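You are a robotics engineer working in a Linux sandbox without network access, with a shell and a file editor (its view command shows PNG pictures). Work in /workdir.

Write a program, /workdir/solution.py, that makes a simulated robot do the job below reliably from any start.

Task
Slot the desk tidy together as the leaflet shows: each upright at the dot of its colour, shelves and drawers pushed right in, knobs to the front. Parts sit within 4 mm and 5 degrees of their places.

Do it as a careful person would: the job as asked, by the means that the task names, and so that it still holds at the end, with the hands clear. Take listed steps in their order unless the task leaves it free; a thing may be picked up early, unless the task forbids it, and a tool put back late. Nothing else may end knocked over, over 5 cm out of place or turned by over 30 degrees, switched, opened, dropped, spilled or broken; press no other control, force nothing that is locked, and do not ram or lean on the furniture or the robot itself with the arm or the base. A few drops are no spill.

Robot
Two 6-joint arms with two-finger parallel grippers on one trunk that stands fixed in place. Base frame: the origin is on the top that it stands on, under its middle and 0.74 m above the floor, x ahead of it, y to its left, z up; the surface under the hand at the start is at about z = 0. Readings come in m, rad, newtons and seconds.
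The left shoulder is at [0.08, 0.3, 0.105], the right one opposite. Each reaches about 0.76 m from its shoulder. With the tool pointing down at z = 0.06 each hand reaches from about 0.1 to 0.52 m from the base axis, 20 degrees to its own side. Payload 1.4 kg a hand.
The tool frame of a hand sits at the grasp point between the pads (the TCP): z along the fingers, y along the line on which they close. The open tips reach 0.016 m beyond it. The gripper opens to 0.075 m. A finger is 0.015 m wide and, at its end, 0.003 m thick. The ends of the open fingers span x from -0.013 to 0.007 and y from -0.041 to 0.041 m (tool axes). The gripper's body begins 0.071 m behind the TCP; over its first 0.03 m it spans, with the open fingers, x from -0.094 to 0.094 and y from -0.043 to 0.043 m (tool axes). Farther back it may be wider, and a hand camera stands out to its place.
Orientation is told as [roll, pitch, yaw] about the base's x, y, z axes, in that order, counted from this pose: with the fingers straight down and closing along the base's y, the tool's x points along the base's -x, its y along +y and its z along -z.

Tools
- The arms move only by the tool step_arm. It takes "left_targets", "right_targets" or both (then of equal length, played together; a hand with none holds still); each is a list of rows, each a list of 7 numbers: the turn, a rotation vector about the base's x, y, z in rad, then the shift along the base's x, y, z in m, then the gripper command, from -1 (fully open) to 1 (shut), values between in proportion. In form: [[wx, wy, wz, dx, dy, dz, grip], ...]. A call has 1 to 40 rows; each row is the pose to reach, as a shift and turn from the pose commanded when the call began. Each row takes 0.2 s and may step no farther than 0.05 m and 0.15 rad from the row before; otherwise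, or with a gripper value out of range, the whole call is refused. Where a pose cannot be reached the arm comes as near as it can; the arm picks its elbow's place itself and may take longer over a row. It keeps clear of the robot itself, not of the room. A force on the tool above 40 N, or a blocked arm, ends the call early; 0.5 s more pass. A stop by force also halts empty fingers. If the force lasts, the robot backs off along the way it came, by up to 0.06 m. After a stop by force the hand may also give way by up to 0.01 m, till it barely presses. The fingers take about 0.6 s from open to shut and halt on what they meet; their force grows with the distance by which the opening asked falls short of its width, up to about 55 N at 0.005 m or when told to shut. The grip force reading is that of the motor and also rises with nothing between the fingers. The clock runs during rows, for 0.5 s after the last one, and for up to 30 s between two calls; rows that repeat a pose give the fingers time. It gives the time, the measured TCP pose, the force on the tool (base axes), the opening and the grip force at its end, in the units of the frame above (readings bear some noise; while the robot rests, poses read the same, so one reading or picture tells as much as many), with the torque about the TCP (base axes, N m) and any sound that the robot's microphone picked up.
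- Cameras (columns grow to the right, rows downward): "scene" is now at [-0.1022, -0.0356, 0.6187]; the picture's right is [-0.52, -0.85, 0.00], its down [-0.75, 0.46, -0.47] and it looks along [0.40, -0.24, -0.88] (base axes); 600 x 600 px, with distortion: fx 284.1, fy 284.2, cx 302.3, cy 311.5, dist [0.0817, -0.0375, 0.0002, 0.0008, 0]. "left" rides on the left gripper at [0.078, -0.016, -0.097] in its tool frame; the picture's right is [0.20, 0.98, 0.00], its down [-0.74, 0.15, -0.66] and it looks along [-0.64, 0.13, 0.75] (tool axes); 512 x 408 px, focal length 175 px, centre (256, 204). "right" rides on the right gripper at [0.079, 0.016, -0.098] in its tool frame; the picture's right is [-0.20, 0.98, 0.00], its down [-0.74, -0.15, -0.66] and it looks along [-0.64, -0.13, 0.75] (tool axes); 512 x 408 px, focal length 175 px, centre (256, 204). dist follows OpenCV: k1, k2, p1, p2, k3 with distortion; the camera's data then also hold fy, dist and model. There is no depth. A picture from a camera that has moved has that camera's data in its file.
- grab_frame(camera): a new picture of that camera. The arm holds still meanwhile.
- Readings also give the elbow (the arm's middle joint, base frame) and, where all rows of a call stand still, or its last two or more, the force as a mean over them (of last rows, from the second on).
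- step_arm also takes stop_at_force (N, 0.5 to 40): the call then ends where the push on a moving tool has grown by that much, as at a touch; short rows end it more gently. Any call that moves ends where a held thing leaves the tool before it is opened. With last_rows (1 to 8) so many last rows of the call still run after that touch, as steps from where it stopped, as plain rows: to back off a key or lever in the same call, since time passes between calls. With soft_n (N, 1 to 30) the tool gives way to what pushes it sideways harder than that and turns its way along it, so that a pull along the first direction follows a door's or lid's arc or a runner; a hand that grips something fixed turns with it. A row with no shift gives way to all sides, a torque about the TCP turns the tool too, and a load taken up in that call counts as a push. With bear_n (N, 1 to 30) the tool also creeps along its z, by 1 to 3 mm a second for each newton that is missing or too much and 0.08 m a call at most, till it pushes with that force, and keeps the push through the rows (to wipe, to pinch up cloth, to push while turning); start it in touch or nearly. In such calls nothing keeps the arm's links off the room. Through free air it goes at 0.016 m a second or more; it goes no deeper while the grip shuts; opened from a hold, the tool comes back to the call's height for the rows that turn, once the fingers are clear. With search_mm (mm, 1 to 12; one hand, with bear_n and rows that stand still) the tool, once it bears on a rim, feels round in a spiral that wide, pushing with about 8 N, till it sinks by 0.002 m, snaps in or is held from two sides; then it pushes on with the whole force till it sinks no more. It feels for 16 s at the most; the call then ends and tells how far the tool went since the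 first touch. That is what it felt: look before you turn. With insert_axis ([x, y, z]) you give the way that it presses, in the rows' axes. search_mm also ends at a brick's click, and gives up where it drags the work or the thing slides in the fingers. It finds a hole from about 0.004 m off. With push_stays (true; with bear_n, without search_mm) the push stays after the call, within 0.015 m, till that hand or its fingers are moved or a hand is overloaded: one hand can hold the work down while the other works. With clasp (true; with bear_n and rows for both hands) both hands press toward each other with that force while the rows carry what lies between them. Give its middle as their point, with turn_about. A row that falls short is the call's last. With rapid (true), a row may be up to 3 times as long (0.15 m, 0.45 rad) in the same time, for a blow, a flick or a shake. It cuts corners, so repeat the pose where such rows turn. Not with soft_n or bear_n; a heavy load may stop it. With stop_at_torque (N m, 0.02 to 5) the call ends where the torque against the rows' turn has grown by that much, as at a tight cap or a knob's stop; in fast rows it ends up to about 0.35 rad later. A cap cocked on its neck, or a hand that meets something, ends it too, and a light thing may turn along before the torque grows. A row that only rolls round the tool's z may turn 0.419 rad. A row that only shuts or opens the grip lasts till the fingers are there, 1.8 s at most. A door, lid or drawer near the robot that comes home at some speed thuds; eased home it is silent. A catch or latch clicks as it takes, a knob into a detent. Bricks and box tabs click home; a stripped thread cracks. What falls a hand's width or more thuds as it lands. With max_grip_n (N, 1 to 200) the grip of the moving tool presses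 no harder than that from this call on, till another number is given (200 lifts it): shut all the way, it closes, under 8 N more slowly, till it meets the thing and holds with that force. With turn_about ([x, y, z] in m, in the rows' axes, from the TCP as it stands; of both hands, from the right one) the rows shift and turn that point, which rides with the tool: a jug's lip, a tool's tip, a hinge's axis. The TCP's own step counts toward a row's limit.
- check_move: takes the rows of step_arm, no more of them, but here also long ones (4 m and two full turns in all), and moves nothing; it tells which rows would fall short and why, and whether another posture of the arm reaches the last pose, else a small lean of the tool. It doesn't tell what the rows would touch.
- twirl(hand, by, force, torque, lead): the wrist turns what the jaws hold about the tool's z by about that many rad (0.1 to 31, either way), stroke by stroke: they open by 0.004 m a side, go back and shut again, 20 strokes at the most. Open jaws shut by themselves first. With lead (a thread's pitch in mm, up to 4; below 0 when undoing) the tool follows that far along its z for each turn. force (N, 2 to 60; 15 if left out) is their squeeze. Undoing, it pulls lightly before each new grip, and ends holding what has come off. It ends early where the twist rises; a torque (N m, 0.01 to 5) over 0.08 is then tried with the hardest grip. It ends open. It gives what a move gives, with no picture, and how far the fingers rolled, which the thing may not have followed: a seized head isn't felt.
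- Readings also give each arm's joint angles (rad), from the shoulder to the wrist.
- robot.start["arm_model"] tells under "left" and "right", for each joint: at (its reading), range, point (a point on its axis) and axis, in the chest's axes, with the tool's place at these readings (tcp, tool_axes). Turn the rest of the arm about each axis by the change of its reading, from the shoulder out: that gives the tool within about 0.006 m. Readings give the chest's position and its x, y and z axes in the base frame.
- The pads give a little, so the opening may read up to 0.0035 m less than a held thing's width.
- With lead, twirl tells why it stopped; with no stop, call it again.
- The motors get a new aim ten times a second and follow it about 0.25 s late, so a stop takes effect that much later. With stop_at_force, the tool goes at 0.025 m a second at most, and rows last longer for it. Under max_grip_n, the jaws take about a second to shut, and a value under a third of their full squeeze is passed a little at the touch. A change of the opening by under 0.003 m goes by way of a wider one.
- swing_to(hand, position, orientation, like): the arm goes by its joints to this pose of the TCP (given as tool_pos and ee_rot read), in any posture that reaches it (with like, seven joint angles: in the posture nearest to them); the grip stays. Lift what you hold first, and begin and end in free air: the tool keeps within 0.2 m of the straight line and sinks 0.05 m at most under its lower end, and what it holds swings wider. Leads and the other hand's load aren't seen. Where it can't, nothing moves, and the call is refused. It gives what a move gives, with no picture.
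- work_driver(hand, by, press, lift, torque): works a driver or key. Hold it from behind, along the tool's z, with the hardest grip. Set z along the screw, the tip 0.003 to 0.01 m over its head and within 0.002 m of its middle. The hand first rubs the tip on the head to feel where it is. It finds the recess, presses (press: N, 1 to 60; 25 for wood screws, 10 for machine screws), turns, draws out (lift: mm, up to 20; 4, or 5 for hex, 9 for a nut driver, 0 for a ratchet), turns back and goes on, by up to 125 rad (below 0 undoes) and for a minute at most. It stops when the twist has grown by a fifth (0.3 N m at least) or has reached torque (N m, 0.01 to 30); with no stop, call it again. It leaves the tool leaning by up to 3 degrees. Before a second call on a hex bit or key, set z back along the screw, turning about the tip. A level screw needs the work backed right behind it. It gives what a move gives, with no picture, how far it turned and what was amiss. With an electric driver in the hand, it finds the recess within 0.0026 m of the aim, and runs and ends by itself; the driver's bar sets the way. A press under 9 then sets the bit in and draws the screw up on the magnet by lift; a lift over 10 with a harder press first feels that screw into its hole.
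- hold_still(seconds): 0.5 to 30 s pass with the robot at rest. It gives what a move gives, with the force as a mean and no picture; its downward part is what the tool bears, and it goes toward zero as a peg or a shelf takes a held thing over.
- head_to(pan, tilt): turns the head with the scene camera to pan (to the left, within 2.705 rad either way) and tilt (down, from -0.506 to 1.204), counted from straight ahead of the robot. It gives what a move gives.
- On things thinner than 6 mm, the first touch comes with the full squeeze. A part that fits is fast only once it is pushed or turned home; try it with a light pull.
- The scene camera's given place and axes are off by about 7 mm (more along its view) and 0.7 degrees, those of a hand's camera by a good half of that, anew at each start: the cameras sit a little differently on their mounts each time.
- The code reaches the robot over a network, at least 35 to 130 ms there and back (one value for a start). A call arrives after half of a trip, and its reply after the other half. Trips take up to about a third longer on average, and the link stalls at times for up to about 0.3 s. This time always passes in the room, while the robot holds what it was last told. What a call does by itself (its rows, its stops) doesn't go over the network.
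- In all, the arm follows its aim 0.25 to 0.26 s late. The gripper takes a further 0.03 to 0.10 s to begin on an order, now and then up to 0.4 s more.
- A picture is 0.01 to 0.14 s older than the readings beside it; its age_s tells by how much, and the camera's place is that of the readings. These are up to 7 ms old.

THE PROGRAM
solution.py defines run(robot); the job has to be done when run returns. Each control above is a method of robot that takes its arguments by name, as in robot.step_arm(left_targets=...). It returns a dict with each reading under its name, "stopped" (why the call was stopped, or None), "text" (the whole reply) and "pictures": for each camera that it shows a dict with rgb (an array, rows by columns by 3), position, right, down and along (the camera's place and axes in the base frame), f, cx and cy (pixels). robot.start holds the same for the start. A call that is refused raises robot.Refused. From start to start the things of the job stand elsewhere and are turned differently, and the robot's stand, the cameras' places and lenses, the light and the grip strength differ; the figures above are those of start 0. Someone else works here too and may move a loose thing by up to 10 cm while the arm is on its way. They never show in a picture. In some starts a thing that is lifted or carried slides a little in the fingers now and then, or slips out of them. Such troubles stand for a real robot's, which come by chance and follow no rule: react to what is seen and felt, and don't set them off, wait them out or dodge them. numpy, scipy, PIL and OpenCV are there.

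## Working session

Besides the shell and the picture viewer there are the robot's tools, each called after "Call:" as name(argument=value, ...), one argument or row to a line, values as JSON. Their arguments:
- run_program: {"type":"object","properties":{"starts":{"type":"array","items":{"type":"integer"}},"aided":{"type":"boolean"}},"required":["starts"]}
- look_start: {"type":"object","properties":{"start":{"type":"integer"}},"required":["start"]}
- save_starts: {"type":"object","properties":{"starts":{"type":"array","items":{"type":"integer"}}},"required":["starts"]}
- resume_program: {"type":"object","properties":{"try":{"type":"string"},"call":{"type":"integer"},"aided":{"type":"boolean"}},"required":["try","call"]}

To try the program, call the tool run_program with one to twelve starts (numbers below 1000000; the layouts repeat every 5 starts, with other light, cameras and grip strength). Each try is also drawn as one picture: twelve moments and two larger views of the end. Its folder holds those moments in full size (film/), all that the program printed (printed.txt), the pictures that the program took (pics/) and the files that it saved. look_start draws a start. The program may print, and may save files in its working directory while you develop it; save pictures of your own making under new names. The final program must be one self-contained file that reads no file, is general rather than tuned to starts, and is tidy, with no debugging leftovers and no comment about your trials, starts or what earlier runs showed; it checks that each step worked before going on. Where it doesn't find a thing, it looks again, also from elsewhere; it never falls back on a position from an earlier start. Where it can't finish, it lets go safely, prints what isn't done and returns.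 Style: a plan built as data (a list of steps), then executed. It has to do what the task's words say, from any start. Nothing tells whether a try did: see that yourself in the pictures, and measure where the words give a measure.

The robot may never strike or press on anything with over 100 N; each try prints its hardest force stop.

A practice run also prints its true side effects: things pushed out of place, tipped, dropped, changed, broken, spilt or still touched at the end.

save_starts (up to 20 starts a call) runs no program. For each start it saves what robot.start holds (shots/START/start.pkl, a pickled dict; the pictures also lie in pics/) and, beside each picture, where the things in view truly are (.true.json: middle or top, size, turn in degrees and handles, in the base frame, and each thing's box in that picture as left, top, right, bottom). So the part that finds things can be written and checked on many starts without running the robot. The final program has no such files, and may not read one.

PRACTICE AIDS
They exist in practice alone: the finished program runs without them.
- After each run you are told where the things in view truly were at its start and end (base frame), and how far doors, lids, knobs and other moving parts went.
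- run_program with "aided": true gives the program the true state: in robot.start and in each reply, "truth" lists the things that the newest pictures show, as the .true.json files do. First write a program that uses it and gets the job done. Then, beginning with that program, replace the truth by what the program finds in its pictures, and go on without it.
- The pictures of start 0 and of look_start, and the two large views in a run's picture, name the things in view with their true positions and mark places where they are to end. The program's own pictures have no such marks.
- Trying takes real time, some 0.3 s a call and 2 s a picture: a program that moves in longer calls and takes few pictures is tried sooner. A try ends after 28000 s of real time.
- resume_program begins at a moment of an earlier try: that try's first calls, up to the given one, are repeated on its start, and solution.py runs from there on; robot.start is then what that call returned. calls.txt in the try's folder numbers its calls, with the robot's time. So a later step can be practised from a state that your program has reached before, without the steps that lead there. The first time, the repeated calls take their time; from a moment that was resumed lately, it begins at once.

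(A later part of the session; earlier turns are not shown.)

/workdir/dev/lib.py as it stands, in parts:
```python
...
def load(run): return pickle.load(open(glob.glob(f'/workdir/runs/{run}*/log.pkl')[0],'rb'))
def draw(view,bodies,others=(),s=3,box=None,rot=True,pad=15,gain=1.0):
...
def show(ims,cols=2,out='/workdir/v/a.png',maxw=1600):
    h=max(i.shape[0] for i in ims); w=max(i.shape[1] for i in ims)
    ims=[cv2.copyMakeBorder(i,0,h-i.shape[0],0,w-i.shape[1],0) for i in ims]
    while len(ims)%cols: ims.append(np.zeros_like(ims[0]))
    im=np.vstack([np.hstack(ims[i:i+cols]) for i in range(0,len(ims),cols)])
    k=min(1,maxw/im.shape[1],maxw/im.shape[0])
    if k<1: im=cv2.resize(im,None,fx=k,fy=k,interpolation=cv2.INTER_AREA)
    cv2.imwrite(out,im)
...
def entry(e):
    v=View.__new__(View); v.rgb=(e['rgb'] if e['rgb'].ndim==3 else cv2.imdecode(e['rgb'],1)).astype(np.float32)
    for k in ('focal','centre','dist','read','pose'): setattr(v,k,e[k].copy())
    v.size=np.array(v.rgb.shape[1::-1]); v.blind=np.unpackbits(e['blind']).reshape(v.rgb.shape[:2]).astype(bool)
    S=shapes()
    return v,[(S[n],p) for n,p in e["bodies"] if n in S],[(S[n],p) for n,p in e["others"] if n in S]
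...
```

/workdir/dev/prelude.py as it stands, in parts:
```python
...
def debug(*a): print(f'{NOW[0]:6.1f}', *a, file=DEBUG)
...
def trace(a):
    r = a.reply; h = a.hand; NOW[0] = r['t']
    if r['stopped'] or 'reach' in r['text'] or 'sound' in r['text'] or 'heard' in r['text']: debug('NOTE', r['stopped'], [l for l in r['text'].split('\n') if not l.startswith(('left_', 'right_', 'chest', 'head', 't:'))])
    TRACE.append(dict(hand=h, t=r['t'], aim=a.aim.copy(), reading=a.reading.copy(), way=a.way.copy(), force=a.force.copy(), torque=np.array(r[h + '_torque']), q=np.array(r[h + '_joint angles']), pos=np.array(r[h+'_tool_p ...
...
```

Call:
run_program(
  starts=[6,2,3,4,0],
  aided=true,
)

```text
start 6: the program ran to its end; ended at 84 s after 36 calls; force stops 0; side effects: none; picture: runs/015_start6/film.png
truly, at the start (base frame, m): desk tidy base middle [0.297, 0.102, 0.01], turned -74.0 degrees; red-dot upright middle [0.307, -0.114, 0.077], turned -65.0 degrees; yellow-dot upright middle [0.34, -0.183, 0.077], turned -65.0 degrees; green-dot upright middle [0.292, -0.08, 0.077], turned -65.0 degrees; blue-dot upright middle [0.323, -0.149, 0.077], turned -65.0 degrees; back board middle [0.423, 0.403, 0.065], turned -89.0 degrees; panda rail middle [0.387, 0.402, 0.039], turned -89.0 degrees; lemon panel middle [0.351, 0.402, 0.042], turned -89.0 degrees; small shelf board middle [0.163, 0.462, 0.017], turned -69.0 degrees; small shelf board middle [0.194, 0.38, 0.017], turned -69.0 degrees; small shelf board middle [0.225, 0.297, 0.017], turned -69.0 degrees; pink mini drawer middle [0.205, -0.274, 0.018], turned -92.0 degrees; green mini drawer middle [0.276, -0.393, 0.018], turned -54.0 degrees; purple mini drawer middle [0.416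, -0.303, 0.018], turned -103.0 degrees; long board holder middle [0.387, 0.402, 0.01], turned -89.0 degrees; short board holder middle [0.318, -0.13, 0.01], turned -65.0 degrees
truly, at the end (base frame, m): desk tidy base middle [0.317, 0.117, 0.01], turned -67.0 degrees; red-dot upright middle [0.307, -0.114, 0.077], turned -65.0 degrees; yellow-dot upright middle [0.34, -0.183, 0.077], turned -65.0 degrees; green-dot upright middle [0.292, -0.08, 0.077], turned -65.0 degrees; blue-dot upright middle [0.323, -0.149, 0.077], turned -65.0 degrees; back board middle [0.423, 0.403, 0.065], turned -89.0 degrees; panda rail middle [0.387, 0.402, 0.039], turned -89.0 degrees; lemon panel middle [0.351, 0.402, 0.042], turned -89.0 degrees; small shelf board middle [0.163, 0.462, 0.017], turned -69.0 degrees; small shelf board middle [0.194, 0.38, 0.017], turned -69.0 degrees; small shelf board middle [0.225, 0.297, 0.017], turned -69.0 degrees; pink mini drawer middle [0.205, -0.274, 0.018], turned -92.0 degrees; green mini drawer middle [0.276, -0.393, 0.018], turned -54.0 degrees; purple mini drawer middle [0.416, -0.303, 0.018], turned -103.0 degrees; short board holder middle [0.318, -0.13, 0.01], turned -65.0 degrees; desk tidy leaflet middle [0.558, 0.026, 0.133], turned -91.0 degrees
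Stopped: no hand can bring the back board to its place. Not done: stand the back board in the base; stand the red upright at its dot; stand the yellow upright at its dot; stand the green upright at its dot; stand the blue upright at its dot; slot the panda rail over the uprights; slide the lemon panel down the middle; push in the left shelf; push in the lower right shelf; push in the upper right shelf; push in the pink drawer; push in the mint drawer; push in the purple drawer

start 2: the program ran to its end; ended at 181 s after 122 calls; force stops 0; side effects: dt back is still touched; picture: runs/015_start2/film.png
truly, at the start (base frame, m): desk tidy base middle [0.248, 0.089, 0.01], turned -84.0 degrees; red-dot upright middle [0.199, -0.124, 0.077], turned -88.0 degrees; yellow-dot upright middle [0.202, -0.2, 0.077], turned -88.0 degrees; green-dot upright middle [0.197, -0.086, 0.077], turned -88.0 degrees; blue-dot upright middle [0.2, -0.162, 0.077], turned -88.0 degrees; back board middle [0.452, 0.361, 0.065], turned -94.0 degrees; panda rail middle [0.416, 0.364, 0.039], turned -94.0 degrees; lemon panel middle [0.38, 0.366, 0.042], turned -94.0 degrees; small shelf board middle [0.232, 0.453, 0.017], turned -85.0 degrees; small shelf board middle [0.24, 0.366, 0.017], turned -85.0 degrees; small shelf board middle [0.248, 0.278, 0.017], turned -85.0 degrees; pink mini drawer middle [0.224, -0.276, 0.018], turned -92.0 degrees; green mini drawer middle [0.199, -0.367, 0.018], turned -89.0 degrees; purple mini drawer middle [0.362, -0.252, 0.018], turned -83.0 degrees; long board holder middle [0.416, 0.364, 0.01], turned -94.0 degrees; shelf rest middle [0.24, 0.366, 0.007], turned -85.0 degrees
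truly, at the end (base frame, m): desk tidy base middle [0.288, 0.101, 0.01], turned -66.0 degrees; red-dot upright middle [0.199, -0.124, 0.077], turned -88.0 degrees; yellow-dot upright middle [0.202, -0.2, 0.077], turned -88.0 degrees; green-dot upright middle [0.197, -0.086, 0.077], turned -88.0 degrees; blue-dot upright middle [0.2, -0.162, 0.077], turned -88.0 degrees; back board middle [0.328, 0.118, 0.073], turned -66.0 degrees; panda rail middle [0.417, 0.364, 0.039], turned -94.0 degrees; lemon panel middle [0.381, 0.366, 0.042], turned -94.0 degrees; small shelf board middle [0.232, 0.453, 0.017], turned -85.0 degrees; small shelf board middle [0.248, 0.278, 0.017], turned -85.0 degrees; pink mini drawer middle [0.224, -0.276, 0.018], turned -92.0 degrees; green mini drawer middle [0.199, -0.367, 0.018], turned -89.0 degrees; purple mini drawer middle [0.362, -0.252, 0.018], turned -83.0 degrees; shelf rest middle [0.24, 0.366, 0.007], turned -85.0 degrees; long board holder middle [0.417, 0.364, 0.01], turned -94.0 degrees; desk tidy leaflet middle [0.595, -0.011, 0.133], turned -84.0 degrees
Stopped: the left arm cannot reach there. Not done: stand the back board in the base; stand the red upright at its dot; stand the yellow upright at its dot; stand the green upright at its dot; stand the blue upright at its dot; slot the panda rail over the uprights; slide the lemon panel down the middle; push in the left shelf; push in the lower right shelf; push in the upper right shelf; push in the pink drawer; push in the mint drawer; push in the purple drawer

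start 3: the program ran to its end; ended at 330 s after 218 calls; force stops 0; side effects: dt yellow is still touched; picture: runs/015_start3/film.png
truly, at the start (base frame, m): desk tidy base middle [0.247, 0.114, 0.01], turned -91.0 degrees; red-dot upright middle [0.227, -0.102, 0.077], turned -73.0 degrees; yellow-dot upright middle [0.249, -0.175, 0.077], turned -73.0 degrees; green-dot upright middle [0.216, -0.065, 0.077], turned -73.0 degrees; blue-dot upright middle [0.238, -0.138, 0.077], turned -73.0 degrees; back board middle [0.457, 0.387, 0.065], turned -90.0 degrees; panda rail middle [0.421, 0.387, 0.039], turned -90.0 degrees; lemon panel middle [0.385, 0.387, 0.042], turned -90.0 degrees; small shelf board middle [0.203, 0.491, 0.017], turned -77.0 degrees; small shelf board middle [0.223, 0.405, 0.017], turned -77.0 degrees; small shelf board middle [0.244, 0.32, 0.017], turned -77.0 degrees; pink mini drawer middle [0.22, -0.269, 0.018], turned -87.0 degrees; green mini drawer middle [0.197, -0.368, 0.018], turned -118.0 degrees; purple mini drawer middle [0.405, -0.18, 0.018], turned -102.0 degrees; long board holder middle [0.421, 0.387, 0.01], turned -90.0 degrees; shelf rest middle [0.223, 0.405, 0.007], turned -77.0 degrees
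truly, at the end (base frame, m): desk tidy base middle [0.323, 0.155, 0.01], turned -75.0 degrees; red-dot upright middle [0.294, 0.247, 0.077], turned -75.0 degrees; yellow-dot upright middle [0.303, 0.187, 0.095], turned -73.0 degrees; green-dot upright middle [0.216, -0.065, 0.077], turned -73.0 degrees; blue-dot upright middle [0.238, -0.138, 0.077], turned -73.0 degrees; back board middle [0.367, 0.167, 0.073], turned -75.0 degrees; panda rail middle [0.421, 0.387, 0.039], turned -90.0 degrees; lemon panel middle [0.385, 0.387, 0.042], turned -90.0 degrees; small shelf board middle [0.203, 0.491, 0.017], turned -77.0 degrees; small shelf board middle [0.223, 0.405, 0.017], turned -77.0 degrees; small shelf board middle [0.244, 0.32, 0.017], turned -77.0 degrees; pink mini drawer middle [0.22, -0.269, 0.018], turned -87.0 degrees; green mini drawer middle [0.197, -0.368, 0.018], turned -118.0 degrees; purple mini drawer middle [0.405, -0.18, 0.018], turned -102.0 degrees; shelf rest middle [0.223, 0.405, 0.007], turned -77.0 degrees; long board holder middle [0.421, 0.387, 0.01], turned -90.0 degrees
Stopped: the right arm cannot reach there. Not done: stand the yellow upright at its dot; stand the green upright at its dot; stand the blue upright at its dot; slot the panda rail over the uprights; slide the lemon panel down the middle; push in the left shelf; push in the lower right shelf; push in the upper right shelf; push in the pink drawer; push in the mint drawer; push in the purple drawer

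start 4: the program ran to its end; ended at 752 s after 510 calls; force stops 0; side effects: dt crest is still touched; picture: runs/015_start4/film.png
truly, at the start (base frame, m): desk tidy base middle [0.259, 0.105, 0.01], turned -112.0 degrees; red-dot upright middle [0.136, -0.113, 0.077], turned -68.0 degrees; yellow-dot upright middle [0.164, -0.184, 0.077], turned -68.0 degrees; green-dot upright middle [0.122, -0.078, 0.077], turned -68.0 degrees; blue-dot upright middle [0.15, -0.148, 0.077], turned -68.0 degrees; back board middle [0.42, 0.413, 0.065], turned -75.0 degrees; panda rail middle [0.386, 0.404, 0.039], turned -75.0 degrees; lemon panel middle [0.351, 0.395, 0.042], turned -75.0 degrees; small shelf board middle [0.209, 0.471, 0.017], turned -101.0 degrees; small shelf board middle [0.192, 0.385, 0.017], turned -101.0 degrees; small shelf board middle [0.175, 0.298, 0.017], turned -101.0 degrees; pink mini drawer middle [0.237, -0.275, 0.018], turned -94.0 degrees; green mini drawer middle [0.254, -0.379, 0.018], turned -55.0 degrees; purple mini drawer middle [0.48, -0.176, 0.018], turned -73.0 degrees; long board holder middle [0.386, 0.404, 0.01], turned -75.0 degrees; desk tidy leaflet middle [0.61, 0.181, 0.133], turned -86.0 degrees
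truly, at the end (base frame, m): desk tidy base middle [0.384, 0.095, 0.01], turned -70.0 degrees; red-dot upright middle [0.347, 0.184, 0.077], turned -70.0 degrees; yellow-dot upright middle [0.374, 0.121, 0.091], turned -64.0 degrees; green-dot upright middle [0.394, 0.059, 0.077], turned -70.0 degrees; blue-dot upright middle [0.439, -0.066, 0.015], turned 110.0 degrees; back board middle [0.428, 0.112, 0.065], turned -70.0 degrees; panda rail middle [0.413, 0.096, 0.188], turned -70.0 degrees; lemon panel middle [0.351, 0.395, 0.042], turned -75.0 degrees; small shelf board middle [0.209, 0.471, 0.017], turned -101.0 degrees; small shelf board middle [0.192, 0.385, 0.017], turned -101.0 degrees; small shelf board middle [0.175, 0.298, 0.017], turned -101.0 degrees; pink mini drawer middle [0.237, -0.275, 0.018], turned -94.0 degrees; green mini drawer middle [0.254, -0.379, 0.018], turned -55.0 degrees; purple mini drawer middle [0.48, -0.176, 0.018], turned -73.0 degrees; desk tidy leaflet middle [0.61, 0.181, 0.133], turned -86.0 degrees; long board holder middle [0.386, 0.404, 0.01], turned -75.0 degrees
Stopped: the base does not show under the hand. Not done: slot the panda rail over the uprights; slide the lemon panel down the middle; push in the left shelf; push in the lower right shelf; push in the upper right shelf; push in the pink drawer; push in the mint drawer; push in the purple drawer

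start 0: the program ran to its end; ended at 837 s after 584 calls; force stops 0; side effects: dt blue is still touched; picture: runs/015_start0/film.png
truly, at the start (base frame, m): desk tidy base middle [0.257, -0.309, 0.01], turned -95.0 degrees; red-dot upright middle [0.324, -0.507, 0.077], turned -90.0 degrees; yellow-dot upright middle [0.324, -0.583, 0.077], turned -90.0 degrees; green-dot upright middle [0.324, -0.468, 0.077], turned -90.0 degrees; blue-dot upright middle [0.324, -0.545, 0.077], turned -90.0 degrees; back board middle [0.456, -0.064, 0.065], turned -93.0 degrees; panda rail middle [0.42, -0.063, 0.039], turned -93.0 degrees; lemon panel middle [0.384, -0.061, 0.042], turned -93.0 degrees; small shelf board middle [0.134, 0.071, 0.017], turned -65.0 degrees; small shelf board middle [0.171, -0.009, 0.017], turned -65.0 degrees; small shelf board middle [0.209, -0.088, 0.017], turned -65.0 degrees; pink mini drawer middle [0.18, -0.607, 0.018], turned -117.0 degrees; green mini drawer middle [0.194, -0.76, 0.018], turned -120.0 degrees; purple mini drawer middle [0.452, -0.693, 0.018], turned -85.0 degrees; short board holder middle [0.327, -0.526, 0.01], turned -90.0 degrees; long board holder middle [0.42, -0.063, 0.01], turned -93.0 degrees
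truly, at the end (base frame, m): desk tidy base middle [0.315, -0.38, 0.01], turned -164.0 degrees; red-dot upright middle [0.407, -0.35, 0.077], turned -164.0 degrees; yellow-dot upright middle [0.349, -0.367, 0.077], turned -164.0 degrees; green-dot upright middle [0.279, -0.387, 0.077], turned -164.0 degrees; blue-dot upright middle [0.233, -0.397, 0.104], turned -164.0 degrees; back board middle [0.328, -0.424, 0.065], turned -164.0 degrees; panda rail middle [0.42, -0.063, 0.039], turned -93.0 degrees; lemon panel middle [0.384, -0.061, 0.042], turned -93.0 degrees; small shelf board middle [0.134, 0.071, 0.017], turned -65.0 degrees; small shelf board middle [0.171, -0.009, 0.017], turned -65.0 degrees; small shelf board middle [0.209, -0.088, 0.017], turned -65.0 degrees; pink mini drawer middle [0.18, -0.607, 0.018], turned -117.0 degrees; purple mini drawer middle [0.452, -0.693, 0.018], turned -85.0 degrees; short board holder middle [0.329, -0.531, 0.01], turned -89.0 degrees; desk tidy leaflet middle [0.632, -0.382, 0.133], turned -97.0 degrees; long board holder middle [0.42, -0.063, 0.01], turned -93.0 degrees
Stopped: the blue upright does not go in. Not done: stand the blue upright at its dot; slot the panda rail over the uprights; slide the lemon panel down the middle; push in the left shelf; push in the lower right shelf; push in the upper right shelf; push in the pink drawer; push in the mint drawer; push in the purple drawer
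```

```bash
cd /workdir && cat > dev/tl.sh <<'E'
#!/bin/bash
grep -E "STEP|== tuck|  > |NOTE|hold |gripped|seen [a-z]|pushed" /workdir/runs/$1/debug.txt | awk '/STEP 2/{o=1} o' | sed 's/\[ */[/g; s/ *\]/]/g; s/  */ /g' | cut -c1-170
E
chmod +x dev/tl.sh; dev/tl.sh 015_start4 | head -90
```

```text
 76.9 STEP 2 stand the back board in the base 
 76.9 hold stand the back board in the base back board left 0 14 0.1
 94.2 gripped back board [0.09 0.74 1.61 0.26 0.38 -0.04] 0.0055
 97.5 == tuck back board 0 [1 1 1]
 113.3 > hover [-3.4 -5.15 -2.15 1.82 6.3 0.78] F [0.2 0.8 0.4] seen [-1.92 -5.43 -2.26 1.8 6.2 0.81]
 115.5 > touch [-2.28 -4.55 0.91 2.02 5.79 0.82] F [1.2 1.5 -4.5] seen [0.43 -5.74 0.8 2.02 5.72 1.08]
 118.1 > slide [2.44 -5.75 2.04 2.16 5.41 0.72] F [-4.2 -3.9 1.9] seen [-0.24 -5.25 2.12 2.17 6.03 0.1]
 120.1 > untilt [2.44 -4.98 3.12 2.02 1.11 0.86] F [1.7 3.8 -5.3] seen [-0.37 -5.52 4.18 2.3 1.93 0.18]
 122.7 > sweep [-0.24 -3.43 4.54 2.24 1.51 0.16] F [-2.1 -2.5 -1.5] seen [-0.65 -5.39 5.29 2.67 2.27 0.06]
 126.1 > level [-0.5 -5.47 4.91 2.75 -0.2 -0.09] F [-2.8 -1.9 -2.3] seen 
 129.1 == tuck back board 1 [-1 -1 1]
 138.2 > hover [-3.28 -2.28 -6.25 1.36 6.11 0.42] F [-1.6 -1.6 1.2] seen [-2.94 -2.76 -5.22 1.36 5.84 0.34]
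 140.4 > touch [-1.84 -3.76 0.05 1.47 5.85 0.58] F [-1.2 -2.2 -3.6] seen [0.33 -2.37 0.36 1. 4.65 0.26]
 143.0 > slide [4.29 -2.22 2.88 1.18 5.2 0.74] F [-4.1 -2.1 -2.3] seen [-0.05 -1.57 2.2 0.72 5.33 -0.06]
 145.0 > untilt [3.56 -1.46 4.57 1.44 1.18 0.95] F [1.5 3.9 0.1] seen [0.08 -1.95 3.07 1.1 1.25 -0.06]
 147.3 > sweep [2.61 -0.06 5.14 1.67 1.56 0.65] F [-1.4 -3.1 -3.1] seen [-0.01 -2.01 5. 1.53 1.39 -0.19]
 150.7 > level [0.14 -2.08 2.35 0.7 -0.66 -0.17] F [-2.7 -0.6 -6.1] seen 
 153.7 == tuck back board 2 [1 -1 1]
 163.4 > hover [-2.48 -4.62 -6.92 1.8 5.99 0.78] F [0.2 -0.4 1.8] seen [-2.09 -4.39 -6.81 1.66 6.03 0.8]
 165.7 > touch [-2.14 -5.09 0.46 1.69 5.82 0.45] F [2.3 -3.3 -3.2] seen [-1.67 -4.97 0.17 1.62 5.89 0.35]
 168.3 > slide [2.9 -5.11 1.31 2.01 5.32 0.52] F [-4.7 3.6 2.1] seen [-0.01 -4.72 -0.37 1.8 6.48 0.29]
 170.2 > untilt [0.96 -4.8 6.22 1.87 2.02 0.74] F [1.7 -2.6 -2.2] seen [-0.21 -3.86 5.8 1.92 2.98 0.24]
 172.4 > sweep [2.26 -2.8 7.89 2.27 1.61 0.13] F [1.7 -2.8 -3.6] seen [-0.16 -3.87 7.64 2.58 2.54 0.21]
 175.8 > level [-0.03 -3.5 4.2 1.33 0.47 0.05] F [-3.2 3.8 -2.] seen 
 178.9 == tuck back board 3 [-1 1 1]
 189.9 > hover [-2.82 -4.71 -3.92 1.67 5.7 0.48] F [-0.1 -1. 3.] seen [1.07 -5.23 -2.35 2.42 3.87 0.55]
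 192.2 > touch [-0.47 -7.44 3.83 2.41 5.71 0.75] F [-2. 2.7 -0.5] seen [1.2 -8.15 4.6 2.88 4.31 0.61]
 194.8 > slide [5.64 -7.34 5.31 2.46 4.93 0.69] F [-4.2 2.6 -1.6] seen [-0.24 -8.32 5.71 2.93 4.97 -0.24]
 196.8 > untilt [4.04 -10.05 10.14 3.23 1.32 0.85] F [1.8 -2.7 2.9] seen [-0.47 -9.16 9.26 3.27 1.64 0.15]
 199.0 > sweep [5.47 -7.58 10.05 2.95 1.27 0.62] F [-0.8 -0.1 -3.7] seen [0.04 -9.25 9.45 3.42 1.28 0.06]
 202.4 > level [0.11 -0.36 13.19 0.63 -1.02 0.14] F [-2.5 1.6 -1.2] seen 
 204.2 > work in [-0.91 -0.54 14.8 0.22 0.01 -0.11] F [-2. 2.9 -2.6] seen 
 209.0 seen back board [0. 0.08 0.79 0.08 0.04 0.02]
 216.9 STEP 3 stand the red upright at its dot 
 216.9 hold stand the red upright at its dot red upright right 3 14 0.22
 237.3 gripped red upright [1.7 0.06 2.09 0.29 0.44 0.42] 0.0084
 240.5 == tuck red upright 0 [1 1 1]
 259.2 > hover [-2.42 -0.19 -4.7 2.68 5.86 0.15] F [-0.2 1.3 2.1] seen [-1.87 2. -3.65 1.29 6.16 -0.09]
 261.5 > touch [-0.59 -1.44 0.32 3.19 5.65 -0.09] F [-1.4 -1.4 -2.] seen [-0.54 -1.1 0.38 3.16 6.26 0.03]
 264.2 > slide [1.91 -1.76 4.11 3.16 5.43 -0.22] F [-3.7 -0.8 0.7] seen [-0.64 1.78 4.11 2.13 6.18 0.24]
 266.3 > untilt [14.79 -0.37 -0.25 3.59 0.07 -0.51] F [3.1 3.1 2.6] seen [14.75 -2.61 -0.96 4.32 0.48 -0.6]
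 268.5 > sweep [14.57 1.92 -0.57 3.24 -0.06 -0.21] F [1. 0.5 1.5] seen [15. -1.15 -1.14 4.23 0.33 -0.43]
 272.1 > level [14.38 6.76 -1.21 -0.56 -1.72 0.18] F [-1.3 -2.4 -3.1] seen 
 275.1 == tuck red upright 1 [-1 1 1]
 287.6 > hover [-4.18 -3.75 -3.52 3.05 6.28 0.11] F [4. -2.2 0.9] seen [-6.52 -0.25 -2.23 4.51 7.18 -2.17]
 289.8 > touch [-4.24 -2.38 -0.62 3.21 6.05 -0.19] F [4. -3.8 -2.8] seen [-7.29 0.63 0.47 4.63 6.98 -2.38]
 292.5 > slide [14.95 -3.46 -6.25 3.63 2.55 0.05] F [-3.1 2.7 2.] seen [10.28 2.76 -5.88 3.85 3.01 -1.53]
 294.5 > untilt [9.68 -1.99 -0.86 2.72 -0.04 0.02] F [4.1 -4. -1.] seen [8.85 18.25 -0.68 -4.92 -0.38 -1.8]
 296.8 > sweep [9.49 5.04 -0.58 2.49 -0.18 -0.5] F [4.3 -3.2 -2.9] seen [4.22 11.59 0.79 0.82 0.35 -2.17]
 300.4 > level [-0.39 18.45 -1.14 -0.99 -0.62 -1.74] F [-2. 2.1 -0.9] seen 
 303.4 == tuck red upright 2 [1 1 1]
 315.4 > hover [-3.41 -2.54 -2.75 2.75 5.74 0.22] F [-1.8 -1.9 -0.7] seen [0.09 1.34 -1.79 2.77 6.22 1.5]
 317.6 > touch [-4.54 -2.45 2.41 3.03 5.99 0.16] F [-3.4 -3.8 -2.9] seen [-0.48 0.6 3.31 3.34 6.15 1.67]
 320.3 > slide [-1.03 -4.01 3.16 3.27 5.95 -0.11] F [-6.5 -3.7 -2.2] seen [-0.57 1.45 3.51 3.11 6.48 1.53]
 322.3 > untilt [5.18 -1.56 5.91 2.8 1.02 -0.33] F [4.3 3.1 1.7] seen [-0.44 1.56 6.28 3.03 1.68 -0.01]
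 324.6 > sweep [4.05 -0.13 7.06 3.18 0.8 0.01] F [-2.5 -1.5 -5.1] seen [-0.36 2.23 6.43 3.09 1.32 -0.]
 328.1 > level [-0.69 4.51 3.07 -0.08 -0.1 0.08] F [-2.4 -1.4 -5.1] seen 
 330.9 > work in [-0.76 4.74 2.79 -0.54 0.02 0.25] F [-2.2 1. -9.6] seen 
 334.4 > work in [-0.69 4.38 4.19 0.39 0.11 0.37] F [-2.5 0.6 -8.4] seen 
 337.9 > work in [-0.57 3.89 4.49 0.61 0.22 0.46] F [-2.1 0.9 -9.1] seen 
 341.4 > work in [-0.52 3.84 4.83 0.78 0.18 0.5] F [-3.3 1.5 -10.3] seen 
 344.7 == tuck red upright 3 [-1 1 1]
 353.7 > hover [-3.46 -2.17 -2.7 2.87 6.38 -0.15] F [5. -2.9 -3.1] seen [-6.28 1.28 -1.16 3.41 6.37 -1.16]
 355.9 > touch [-3.52 -2.21 -2.06 3.35 5.8 -0.05] F [2.5 -1.4 -2.7] seen [-6.17 0.89 -0.75 4.23 5.74 -1.21]
 358.6 > slide [7.39 -1.18 -1.17 3.13 4.22 0.12] F [-6.3 5.4 2.2] seen [1.68 1.73 -1.26 3.46 4.28 -0.94]
 360.7 > untilt [4.14 -2.92 5.89 3.28 0.92 0.73] F [4.3 -1.9 -2.7] seen [0.57 2.48 6.59 3.24 1.16 -0.31]
 363.0 > sweep [6.55 0.08 6.84 3.4 0.59 0.24] F [4. -3.4 -2.1] seen [0.62 2.74 6.75 3.44 0.69 -0.34]
 366.5 > level [0.13 3.02 11.17 0.91 -0.96 -0.31] F [-4.9 1.9 1.6] seen 
 368.6 > work in [0.12 1.56 11.79 0.79 -0.05 -0.14] F [3.3 -1.1 -4.7] seen 
 372.1 > work in [0.11 1.15 12.24 0.1 -0.93 0.3] F [-4.2 3.6 -1.4] seen 
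 375.6 > work in [0.07 0.36 13.17 0.19 -0.65 0.4] F [-4. 2.8 -2.] seen 
 381.2 seen red upright [-0.02 -0.08 -0.02 -0.52 0.06 -0.02]
 394.0 STEP 4 stand the yellow upright at its dot 
 394.0 hold stand the yellow upright at its dot yellow upright right 3 14 0.05
 413.8 gripped yellow upright [0.63 -0.42 0.72 0.15 -0.02 0.15] 0.0084
 417.0 == tuck yellow upright 0 [1 1 1]
 437.1 > hover [-3.46 -2.98 -7.57 3.31 6.11 -0.01] F [1.5 3.4 -0.4] seen [-5.3 -1.44 -8.08 3.04 6.5 0.04]
 439.4 > touch [-2.94 -5.84 -5.45 4.09 5.99 0.04] F [-1.4 1.6 -10.7] seen [-4.17 -0.76 -8.22 1.67 6.4 0.02]
 442.1 > slide [-0.65 -6.89 -5.04 4.49 5.89 -0.09] F [-3.8 -0.1 -8.4] seen [-3.46 -3.93 -6.87 3.29 6.6 0.19]
 444.2 > untilt [5.89 -2.82 7.37 2.65 0.63 -0.21] F [0.5 2.3 0.4] seen [0.4 6.75 6.83 -3.25 1.28 0.32]
 446.5 > sweep [3.81 -3.56 8.48 3.74 0.65 0.06] F [-3.2 -3. -10.6] seen [-1.71 10.59 13.35 -3.54 1.81 -0.35]
 450.0 > level [-1.15 2.3 11.79 -0.51 -0.17 -0.48] F [-4.4 -0.4 -9.1] seen 
 452.1 > work in [-1.77 7.86 12.49 -2.46 0.59 -0.43] F [-2.2 3.5 -10.6] seen 
 455.7 > work in [-1.48 8.23 12.69 -2.69 -0.14 -0.32] F [-3.4 1.4 -10.6] seen 
 461.0 seen yellow upright [-0.29 -0.16 0.37 0.71 0.03 0.07]
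 471.1 STEP 5 stand the green upright at its dot 
 471.1 hold stand the green upright at its dot green upright right 2 14 0.23
 491.3 gripped green upright [-0.81 0.48 -0.6 0.29 -0.08 -0.07] 0.0084
 494.5 == tuck green upright 0 [1 1 1]
 510.9 > hover [-3.61 -4.39 -9.52 3.43 6.35 -0.08] F [2.3 5. 3.2] seen [-6. 2.34 -10.16 2.37 6.51 -1.01]
```

```bash
cd /workdir/dev && cat > v1.py <<'E'
exec(open('/workdir/dev/lib.py').read())
run,tag=sys.argv[1],sys.argv[2]; times=list(map(float,sys.argv[3:])); log=load(run); ims=[]
for t in times:
    e=min((e for e in log[::-1] if e['tag']==tag),key=lambda e:abs(e['t']-t)); v,B,O=entry(e); print(e['t'],e['quality'],e['bodies'][0][0])
    B=[(s,e['motion']@p) for s,p in B]
    ims.append(draw(v,B,O,s=2,box=[76,60,436,408],rot=False))
show(ims,3 if len(ims)>4 else 2,maxw=1900)
E
python3 v1.py 015_start4 refit 259.2 287.6 294.5 315.4 437.1 455.7
```

```text
259.2 0.5353180352137034 red upright
287.6 0.5303621828004333 red upright
294.5 0.5818823997455602 red upright
315.4 0.6274411829488681 red upright
437.1 0.526041109616957 yellow upright
455.7 0.5721665005696368 yellow upright
```

View /workdir/v/a.png

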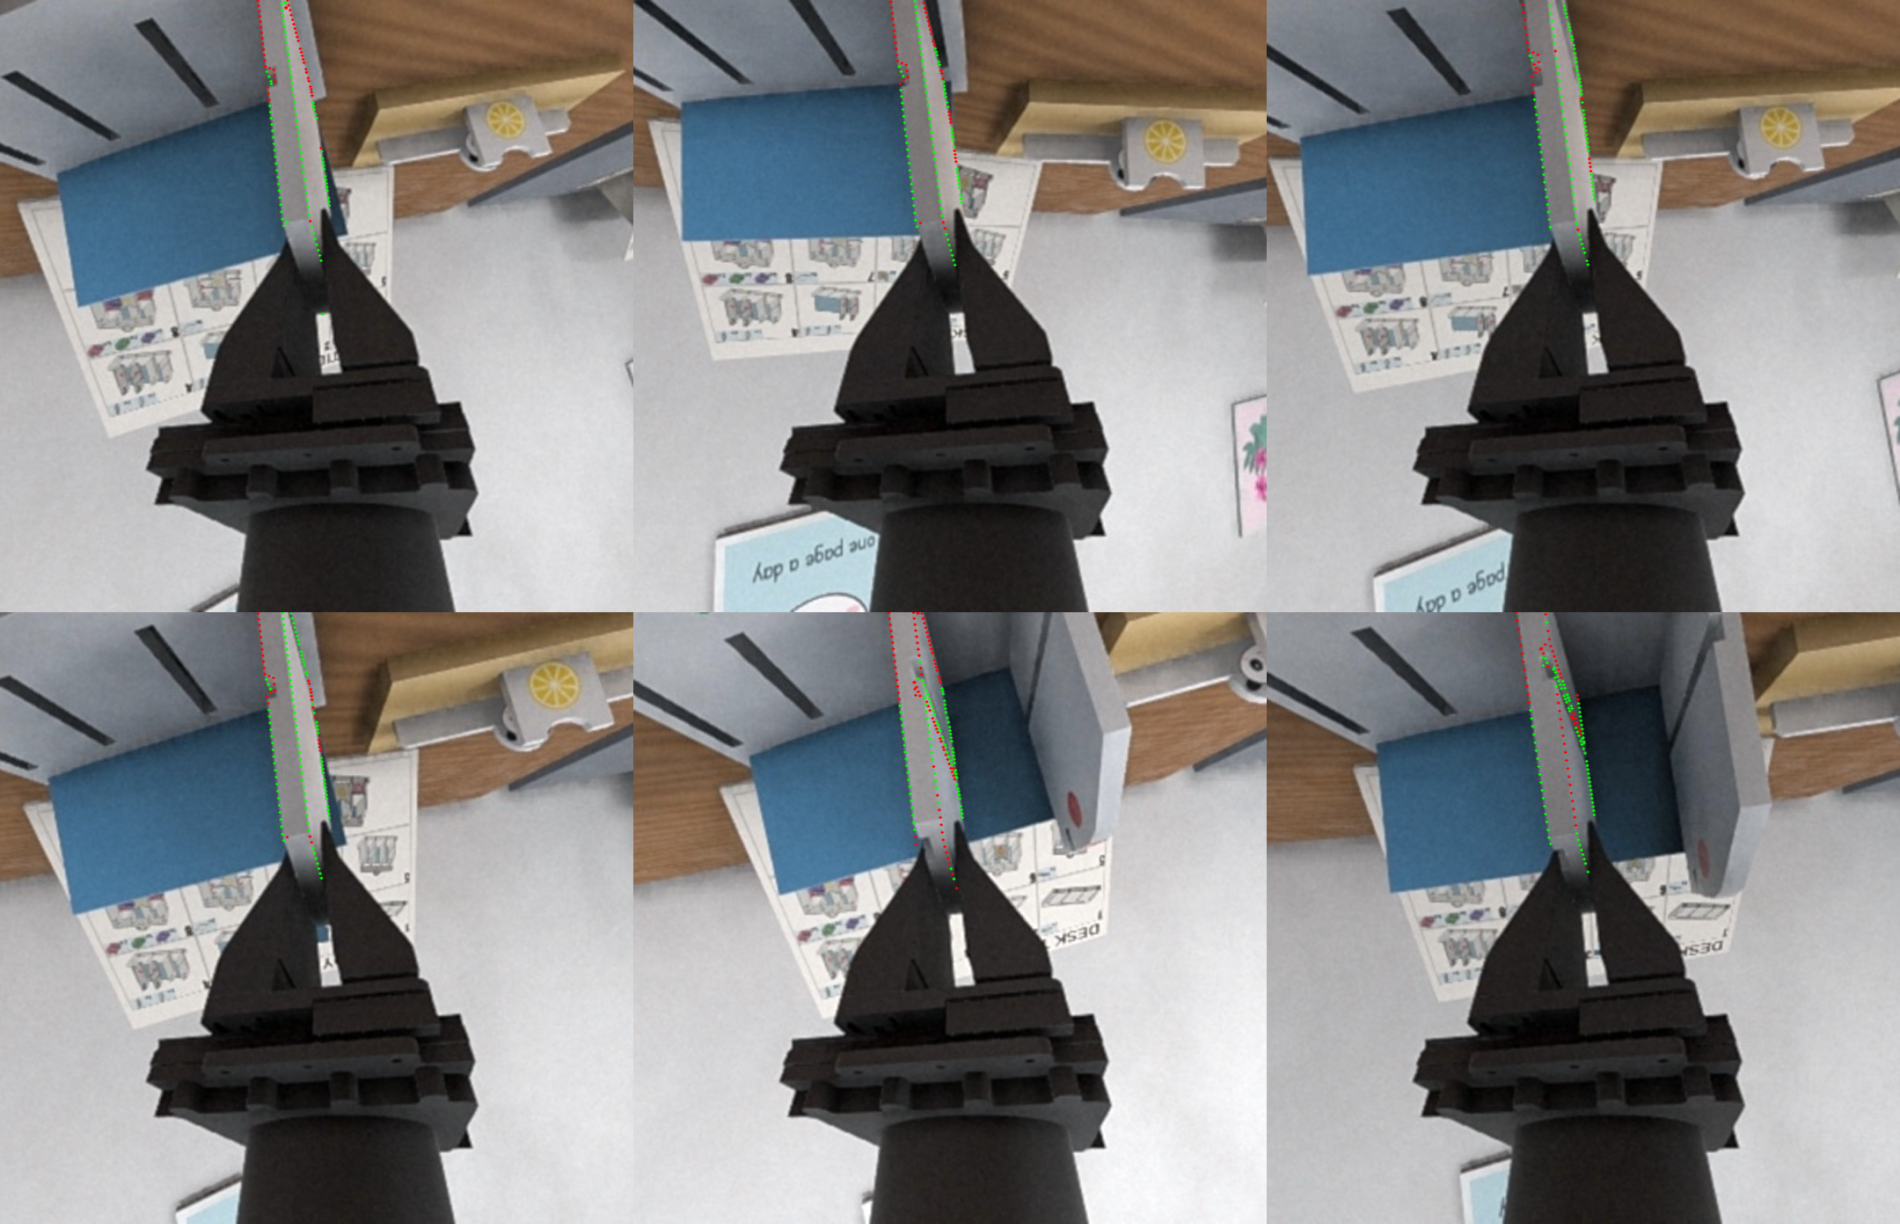

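```bash
cd /workdir/dev && cat > tr.py <<'E'
exec(open('/workdir/dev/lib.py').read())
np.set_printoptions(precision=0,suppress=True,linewidth=200)
T=pickle.load(open(glob.glob(f'/workdir/runs/{sys.argv[1]}*/trace.pkl')[0],'rb')); t0,t1=map(float,sys.argv[2:4]); prev=None
for e in T:
    if t0<=e['t']<=t1:
        if prev is None: print('q',np.round(e['reading'],2).tolist())
        print(f"{e['t']:6.1f} {e['hand'][0]} dq",(e['reading']-prev['reading'])*1e3 if prev else '','lead',(e['aim']-e['reading'])*1e3,'way',e['way'],'F',np.round(e['force'],1).tolist()); prev=e
E
python3 tr.py 015_start4 250 273; cd ..; dev/tl.sh 015_start0 | sed -n 1,75p | cut -c1-125
```

```text
q [1.15, 0.48, 1.26, 0.73, 1.88, 0.58]
 250.7 r dq  lead [ -5.   3.  -2. -26.  -9.  -7.] way [-1.  1. -1. -1. -1. -1.] F [-2.6, -4.3, -2.2]
 252.0 r dq [ -0.  -3.  37. -38.  -4.   2.] lead [ -5. -16.  10.  -6. -10.  10.] way [-1. -1.  1. -1. -1.  1.] F [1.4, 3.1, 1.0]
 253.0 r dq [-3.  1. -7.  6. -2.  6.] lead [ -2. -18. -11.  13.  -7.   5.] way [-1. -1. -1.  1. -1.  1.] F [-1.8, -1.5, -3.3]
 254.0 r dq [ 4. -1.  1.  3.  6. -2.] lead [  2. -16.  15.  10.   8.  -8.] way [ 1. -1.  1.  1.  1. -1.] F [0.1, 1.6, -1.0]
 255.0 r dq [-3.  0.  0. -0. -1. -1.] lead [ -4. -16.  16. -15. -12.  -7.] way [-1. -1.  1. -1. -1. -1.] F [0.4, 2.2, -0.9]
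 256.3 r dq [  4. -13.  17. -15.   4.  -2.] lead [  5. -15.  19. -24.  19.  -8.] way [ 1. -1.  1. -1.  1. -1.] F [1.5, 3.9, 1.7]
 257.2 r dq [ 0. -1.  3. -3.  1. -1.] lead [  4. -13.  16. -21.  19.  -7.] way [ 1. -1.  1. -1.  1. -1.] F [0.2, 3.7, -0.9]
 258.2 r dq [ 1. -3.  5. -4.  4.  1.] lead [  3. -11.  11. -18.  15.  -8.] way [ 1. -1.  1. -1.  1. -1.] F [1.1, 4.0, -0.5]
 259.2 r dq [-1. -1.  1. -2.  1. -1.] lead [  4. -10. -16. -16.  15.  -7.] way [ 1. -1. -1. -1.  1. -1.] F [-1.2, -0.5, -2.1]
 261.5 r dq [  0.  -7.  33. -31.  10.  -1.] lead [ 3. 25. 13.  4.  3. -7.] way [ 1.  1.  1. -1.  1. -1.] F [0.5, 1.9, 2.0]
 264.2 r dq [ -3.  -1.  16. -13.   2.  -2.] lead [-16.  -1.  14.  65.  28. -30.] way [-1. -1.  1.  1.  1. -1.] F [-1.2, 3.6, -0.7]
 266.3 r dq [ 27.  32. -73.  84.  84. -21.] lead [  6.  59. -32.  54.   2.  -7.] way [ 1.  1. -1.  1.  1. -1.] F [-1.1, -4.2, -2.6]
 268.5 r dq [ 2.  1. -5. 10. -3. -2.] lead [ 11.  52. -24.  83. -33.  -2.] way [ 1.  1. -1.  1. -1. -1.] F [0.1, -1.1, -1.5]
 272.1 r dq [  -5.   92. -167.  147.  -16.   -3.] lead [  0.  36.  12.  22. -43.   0.] way [-1. -1.  1. -1. -1. -1.] F [1.4, 2.3, 3.1]
 141.4 STEP 2 stand the back board in the base 
 141.4 hold stand the back board in the base back board right 5 14 0.16
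 163.7 gripped back board [-1.6 -0.55 -0.22 -0.07 0.16 0.05] 0.0055
 166.8 == tuck back board 0 [1 1 1]
 180.1 > hover [-2.6 -3.54 -6.35 1.58 6.01 0.37] F [-1.6 1.5 2.6] seen [-2.47 -2.79 -6.74 1.41 6.12 0.21]
 182.2 > touch [-3.35 -2.7 -0.55 1.42 6.18 0.66] F [1.1 0.2 -3.7] seen [-2.8 -3.22 -0.96 1.6 6.1 0.58]
 184.8 > slide [3.79 -3.4 0.06 1.56 5.28 0.77] F [-4.1 0.2 0.8] seen [0.34 -0.2 -3.09 0.04 6.45 0.44]
 186.8 > untilt [2.2 -3.92 2.88 1.95 1.3 0.71] F [1. -0.2 -2.5] seen [1.62 -6.45 4.31 2.82 1.48 0.7]
 189.0 > sweep [2.96 -1.35 3.77 2.03 0.77 0.29] F [-0.3 -1.5 -2.6] seen [1.45 -6.35 5.53 3.26 0.9 0.57]
 192.3 > level [1.56 -2.48 10.86 -0.06 0.12 0.61] F [-1.1 -0.1 2.4] seen 
 194.3 > work in [0.66 -1. 11.91 -0.44 0.56 0.34] F [2.7 1.6 -6.4] seen 
 197.7 > work in [0.77 -0.61 14.31 -0. -0.34 0.31] F [-1.9 -0.6 -3.7] seen 
 202.3 seen back board [-0. 0.07 -1.57 -0.08 0.07 0.04]
 207.4 STEP 3 stand the red upright at its dot 
 207.4 hold stand the red upright at its dot red upright right 3 14 0.14
 226.8 gripped red upright [0.04 1.57 0.28 0.05 0.03 -0.3] 0.0083
 230.0 == tuck red upright 0 [1 1 1]
 252.0 > hover [-3.05 -2.72 -6.32 3.2 6.01 0.2] F [-1.3 0.5 -0.2] seen [-2.74 -2.15 -6.39 4.04 6.23 0.69]
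 254.2 > touch [-0.93 -3.63 1.47 3.2 5.79 -0.42] F [0.7 1.8 -1.5] seen [-1.05 -2.3 1.22 4.29 6.1 0.43]
 256.9 > slide [5.9 -3.48 0.58 3.14 5.29 -0.01] F [-2.9 2.6 -0.8] seen [0.16 -2.25 1.15 4.3 6.27 0.62]
 258.9 > untilt [4.68 -2.4 6.15 3.02 1.06 -0.24] F [1.7 -0.5 2.9] seen [-0.98 -0.68 6.16 3.38 2.11 0.94]
 261.2 > sweep [3.39 -1.16 7.48 3.15 1.11 -0.28] F [-1.1 -0.3 -3.2] seen [-1.09 -0.21 7.5 3.08 2.03 0.83]
 264.7 > level [-0.34 -0.63 4.73 1.8 0.56 0.56] F [-2.1 4.1 -5.] seen 
 267.3 > work in [-0.4 -1.02 4.42 1.83 0.65 0.55] F [2. 5.8 -8.5] seen 
 270.8 > work in [-0.2 -2.71 2.92 1.75 0.98 0.64] F [-1.3 4.4 -11.3] seen 
 274.2 > work in [-0.16 -2.67 2.39 1.41 1.17 0.75] F [-0.7 4.6 -11.9] seen 
 277.7 > work in [-0.14 -2.44 2.14 1.25 1.25 0.88] F [-0.6 4.9 -12.9] seen 
 280.8 == tuck red upright 1 [-1 1 1]
 293.8 > hover [-3.21 -2.34 -5.67 3.04 6.05 -0.1] F [1.2 0.4 0.7] seen [-3.37 -1.21 -5.93 3.05 6.13 -0.28]
 296.1 > touch [-1.35 0.37 -0.38 2.39 5.58 0.21] F [1.9 -0.5 -1.3] seen [0.4 9.52 -0.35 -0.91 4.83 0.63]
 298.7 > slide [2.66 0.9 0.74 2.37 5.39 0.54] F [-5. 0.5 -0.5] seen [2.61 9.39 0.49 -0.85 4.93 1.08]
 300.8 > untilt [1.44 -0.25 1.03 2.45 1.56 0.1] F [1.3 1.6 -4.7] seen [0.73 1.87 0.97 2.08 1.6 -0.04]
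 303.0 > sweep [2.01 1.98 5.39 2.3 1.2 0.39] F [2.3 -3. -1.5] seen [0.3 -0.27 5.15 2.55 1.52 0.48]
 306.5 > level [0.67 1.3 11.47 -0.85 0.39 0.56] F [-2.5 -0.6 0.4] seen 
 308.5 > work in [0.27 0.1 13.99 -0.46 0.49 0.33] F [1.7 0.8 -7.4] seen 
 313.7 seen red upright [-0.01 0.05 -1.43 -0.18 0.06 0.02]
 320.8 STEP 4 stand the yellow upright at its dot 
 320.8 hold stand the yellow upright at its dot yellow upright right 3 14 0.16
 337.7 gripped yellow upright [-1. 0.2 0.65 -0.19 -0.17 0.09] 0.0083
 340.9 == tuck yellow upright 0 [1 1 1]
 365.9 > hover [-1.04 -2.63 -5.41 3.35 5.38 0.09] F [0.8 1.3 -1.] seen [-1.91 2.63 -5.42 2.58 5.64 0.92]
 368.2 > touch [-1.92 -3.29 -0.62 3.36 6. 0.46] F [-1.6 3. -1.2] seen [-2.19 -0.84 -1.18 4.25 6.06 1.46]
 370.9 > slide [4.32 -4.66 1.41 3.36 5.53 0.22] F [-3.6 2.7 -1.2] seen [-0.84 1.3 1.62 2.99 5.97 0.68]
 373.0 > untilt [3.2 -2.67 4.71 2.76 1.11 -0.27] F [2. -0.1 0.6] seen [-0.85 1.61 4.29 2.89 1.69 0.08]
 375.3 > sweep [3.58 -2.11 5.75 3.28 1.1 -0.11] F [-1.6 0.8 -4.1] seen [-0.89 1.64 4.9 3.35 1.66 0.03]
 378.8 > level [-0.64 1.5 2.49 1.65 0.52 0.35] F [-1.1 3.7 -7.6] seen 
 381.9 == tuck yellow upright 1 [-1 1 1]
 391.8 > hover [-3.3 -2.27 -6.28 3. 5.92 0.15] F [-2.3 1. 2.2] seen [-2.02 2.93 -6.11 1.89 5.57 -0.19]
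 394.1 > touch [-3.56 -1.65 0.35 2.9 6.12 -0.07] F [0.3 1.3 -3.5] seen [-3.07 1.24 -0.18 2.98 5.9 -0.55]
 396.9 > slide [2.7 -1.2 0.89 2.88 5.8 0.15] F [-4.9 1.7 -0.4] seen [1.54 3.73 0.75 1.22 5.74 -0.27]
 399.0 > untilt [1. -2.28 3.22 3.17 1.65 0.12] F [1.7 4.9 -2.2] seen [0.73 1.79 2.93 2.83 1.72 -0.49]
 401.3 > sweep [2.08 -0.19 4.6 3.08 1.08 0.23] F [-0.1 0.4 -3.] seen [0.31 -1.82 3.48 4.48 1.45 -0.33]
 404.8 > level [0.71 2.78 1.49 0.23 -0.2 -0.47] F [-2.1 3.4 -4.5] seen 
 407.7 == tuck yellow upright 2 [1 1 1]
 418.5 > hover [-3.44 -3.07 -5.95 3.3 5.95 -0.07] F [2.1 0.8 2.2] seen [-2.78 3.53 -5.64 3.43 6.3 1.68]
 420.8 > touch [-1.24 -3.25 2.63 3.12 5.58 -0.07] F [-0.9 2.1 -1.8] seen [-1.3 4.09 2.17 3.32 6.2 1.93]
 423.5 > slide [3.83 -3.75 3.14 3.13 5.67 0.01] F [-4. 2.2 -0.6] seen [-0.56 0.11 3.88 4.35 6.38 0.91]
 425.6 > untilt [2.55 -2.47 5.02 2.96 1.5 -0.1] F [1.5 0.3 -1.] seen [-0.92 3.16 4.79 3.71 2.33 1.07]
 427.9 > sweep [3.49 -1.97 6.98 3.26 1.48 -0.47] F [-0.4 -0.4 -4.4] seen [-1.02 2.42 6.94 4.6 2.58 0.63]
 431.4 > level [-0.86 2.76 6.14 2.53 0.75 0.29] F [-2.3 3. -5.5] seen 
 433.8 > work in [-0.8 2.1 5.76 2.13 0.56 0.13] F [0.5 6.5 -11.9] seen 
 437.3 > work in [-0.38 1.29 6.19 2.2 0.81 0.26] F [-0.4 5. -11.] seen 
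 440.8 > work in [-0.86 2.64 3.44 0.34 1.46 0.39] F [-0.5 6.7 -14.] seen 
 444.4 > work in [-0.22 1.53 5.92 2. 1.34 0.47] F [-0.9 5.2 -14.5] seen 
 447.6 == tuck yellow upright 3 [-1 1 1]
 456.6 > hover [-2.37 -1.74 -6.31 2.86 5.95 -0.] F [2.6 1.3 -2.5] seen [-2.19 3.63 -6.21 1.35 5.75 -0.19]
 458.9 > touch [-2.71 -1.15 0.79 2.8 5.83 -0.01] F [1.2 0.5 -0.5] seen [-0.07 17.22 2.05 -3.96 4.42 0.55]
 461.6 > slide [2.76 0.27 2.23 2.62 5.73 0.17] F [-3.8 0.8 0.6] seen [0.81 -2.39 1.28 4.42 5.92 -0.39]
 463.7 > untilt [0.78 -0.91 6.55 3.03 1.36 0.42] F [2. 3.7 -3.] seen [0.64 0.21 7.08 3.66 1.32 -0.19]
 465.9 > sweep [2.18 1.14 6.93 2.93 0.99 0.37] F [1. 0.3 -3.6] seen [1.05 1.44 6.24 3.02 0.98 0.14]
 469.5 > level [0.71 0.79 3.45 1.44 -0.27 -0.29] F [-2.7 2. -3.7] seen 
 472.6 == tuck yellow upright 4 [1 1 1]
 482.4 > hover [-2.71 -1.12 -5.38 2.75 5.88 0.12] F [-0.1 1.8 3.4] seen [-2. 2.53 -4.29 3.24 5.92 1.62]
 484.7 > touch [-2.61 -0.8 -2.58 2.84 6.44 0.17] F [-0.8 2.1 -1.2] seen [-1.94 1.43 -2.84 3.9 6.49 1.8]
 487.4 > slide [9.61 -1.07 0.73 3.19 4.72 0.71] F [-3.6 2.5 -0.9] seen [8.71 4.38 0.61 2.87 5.44 2.44]
```

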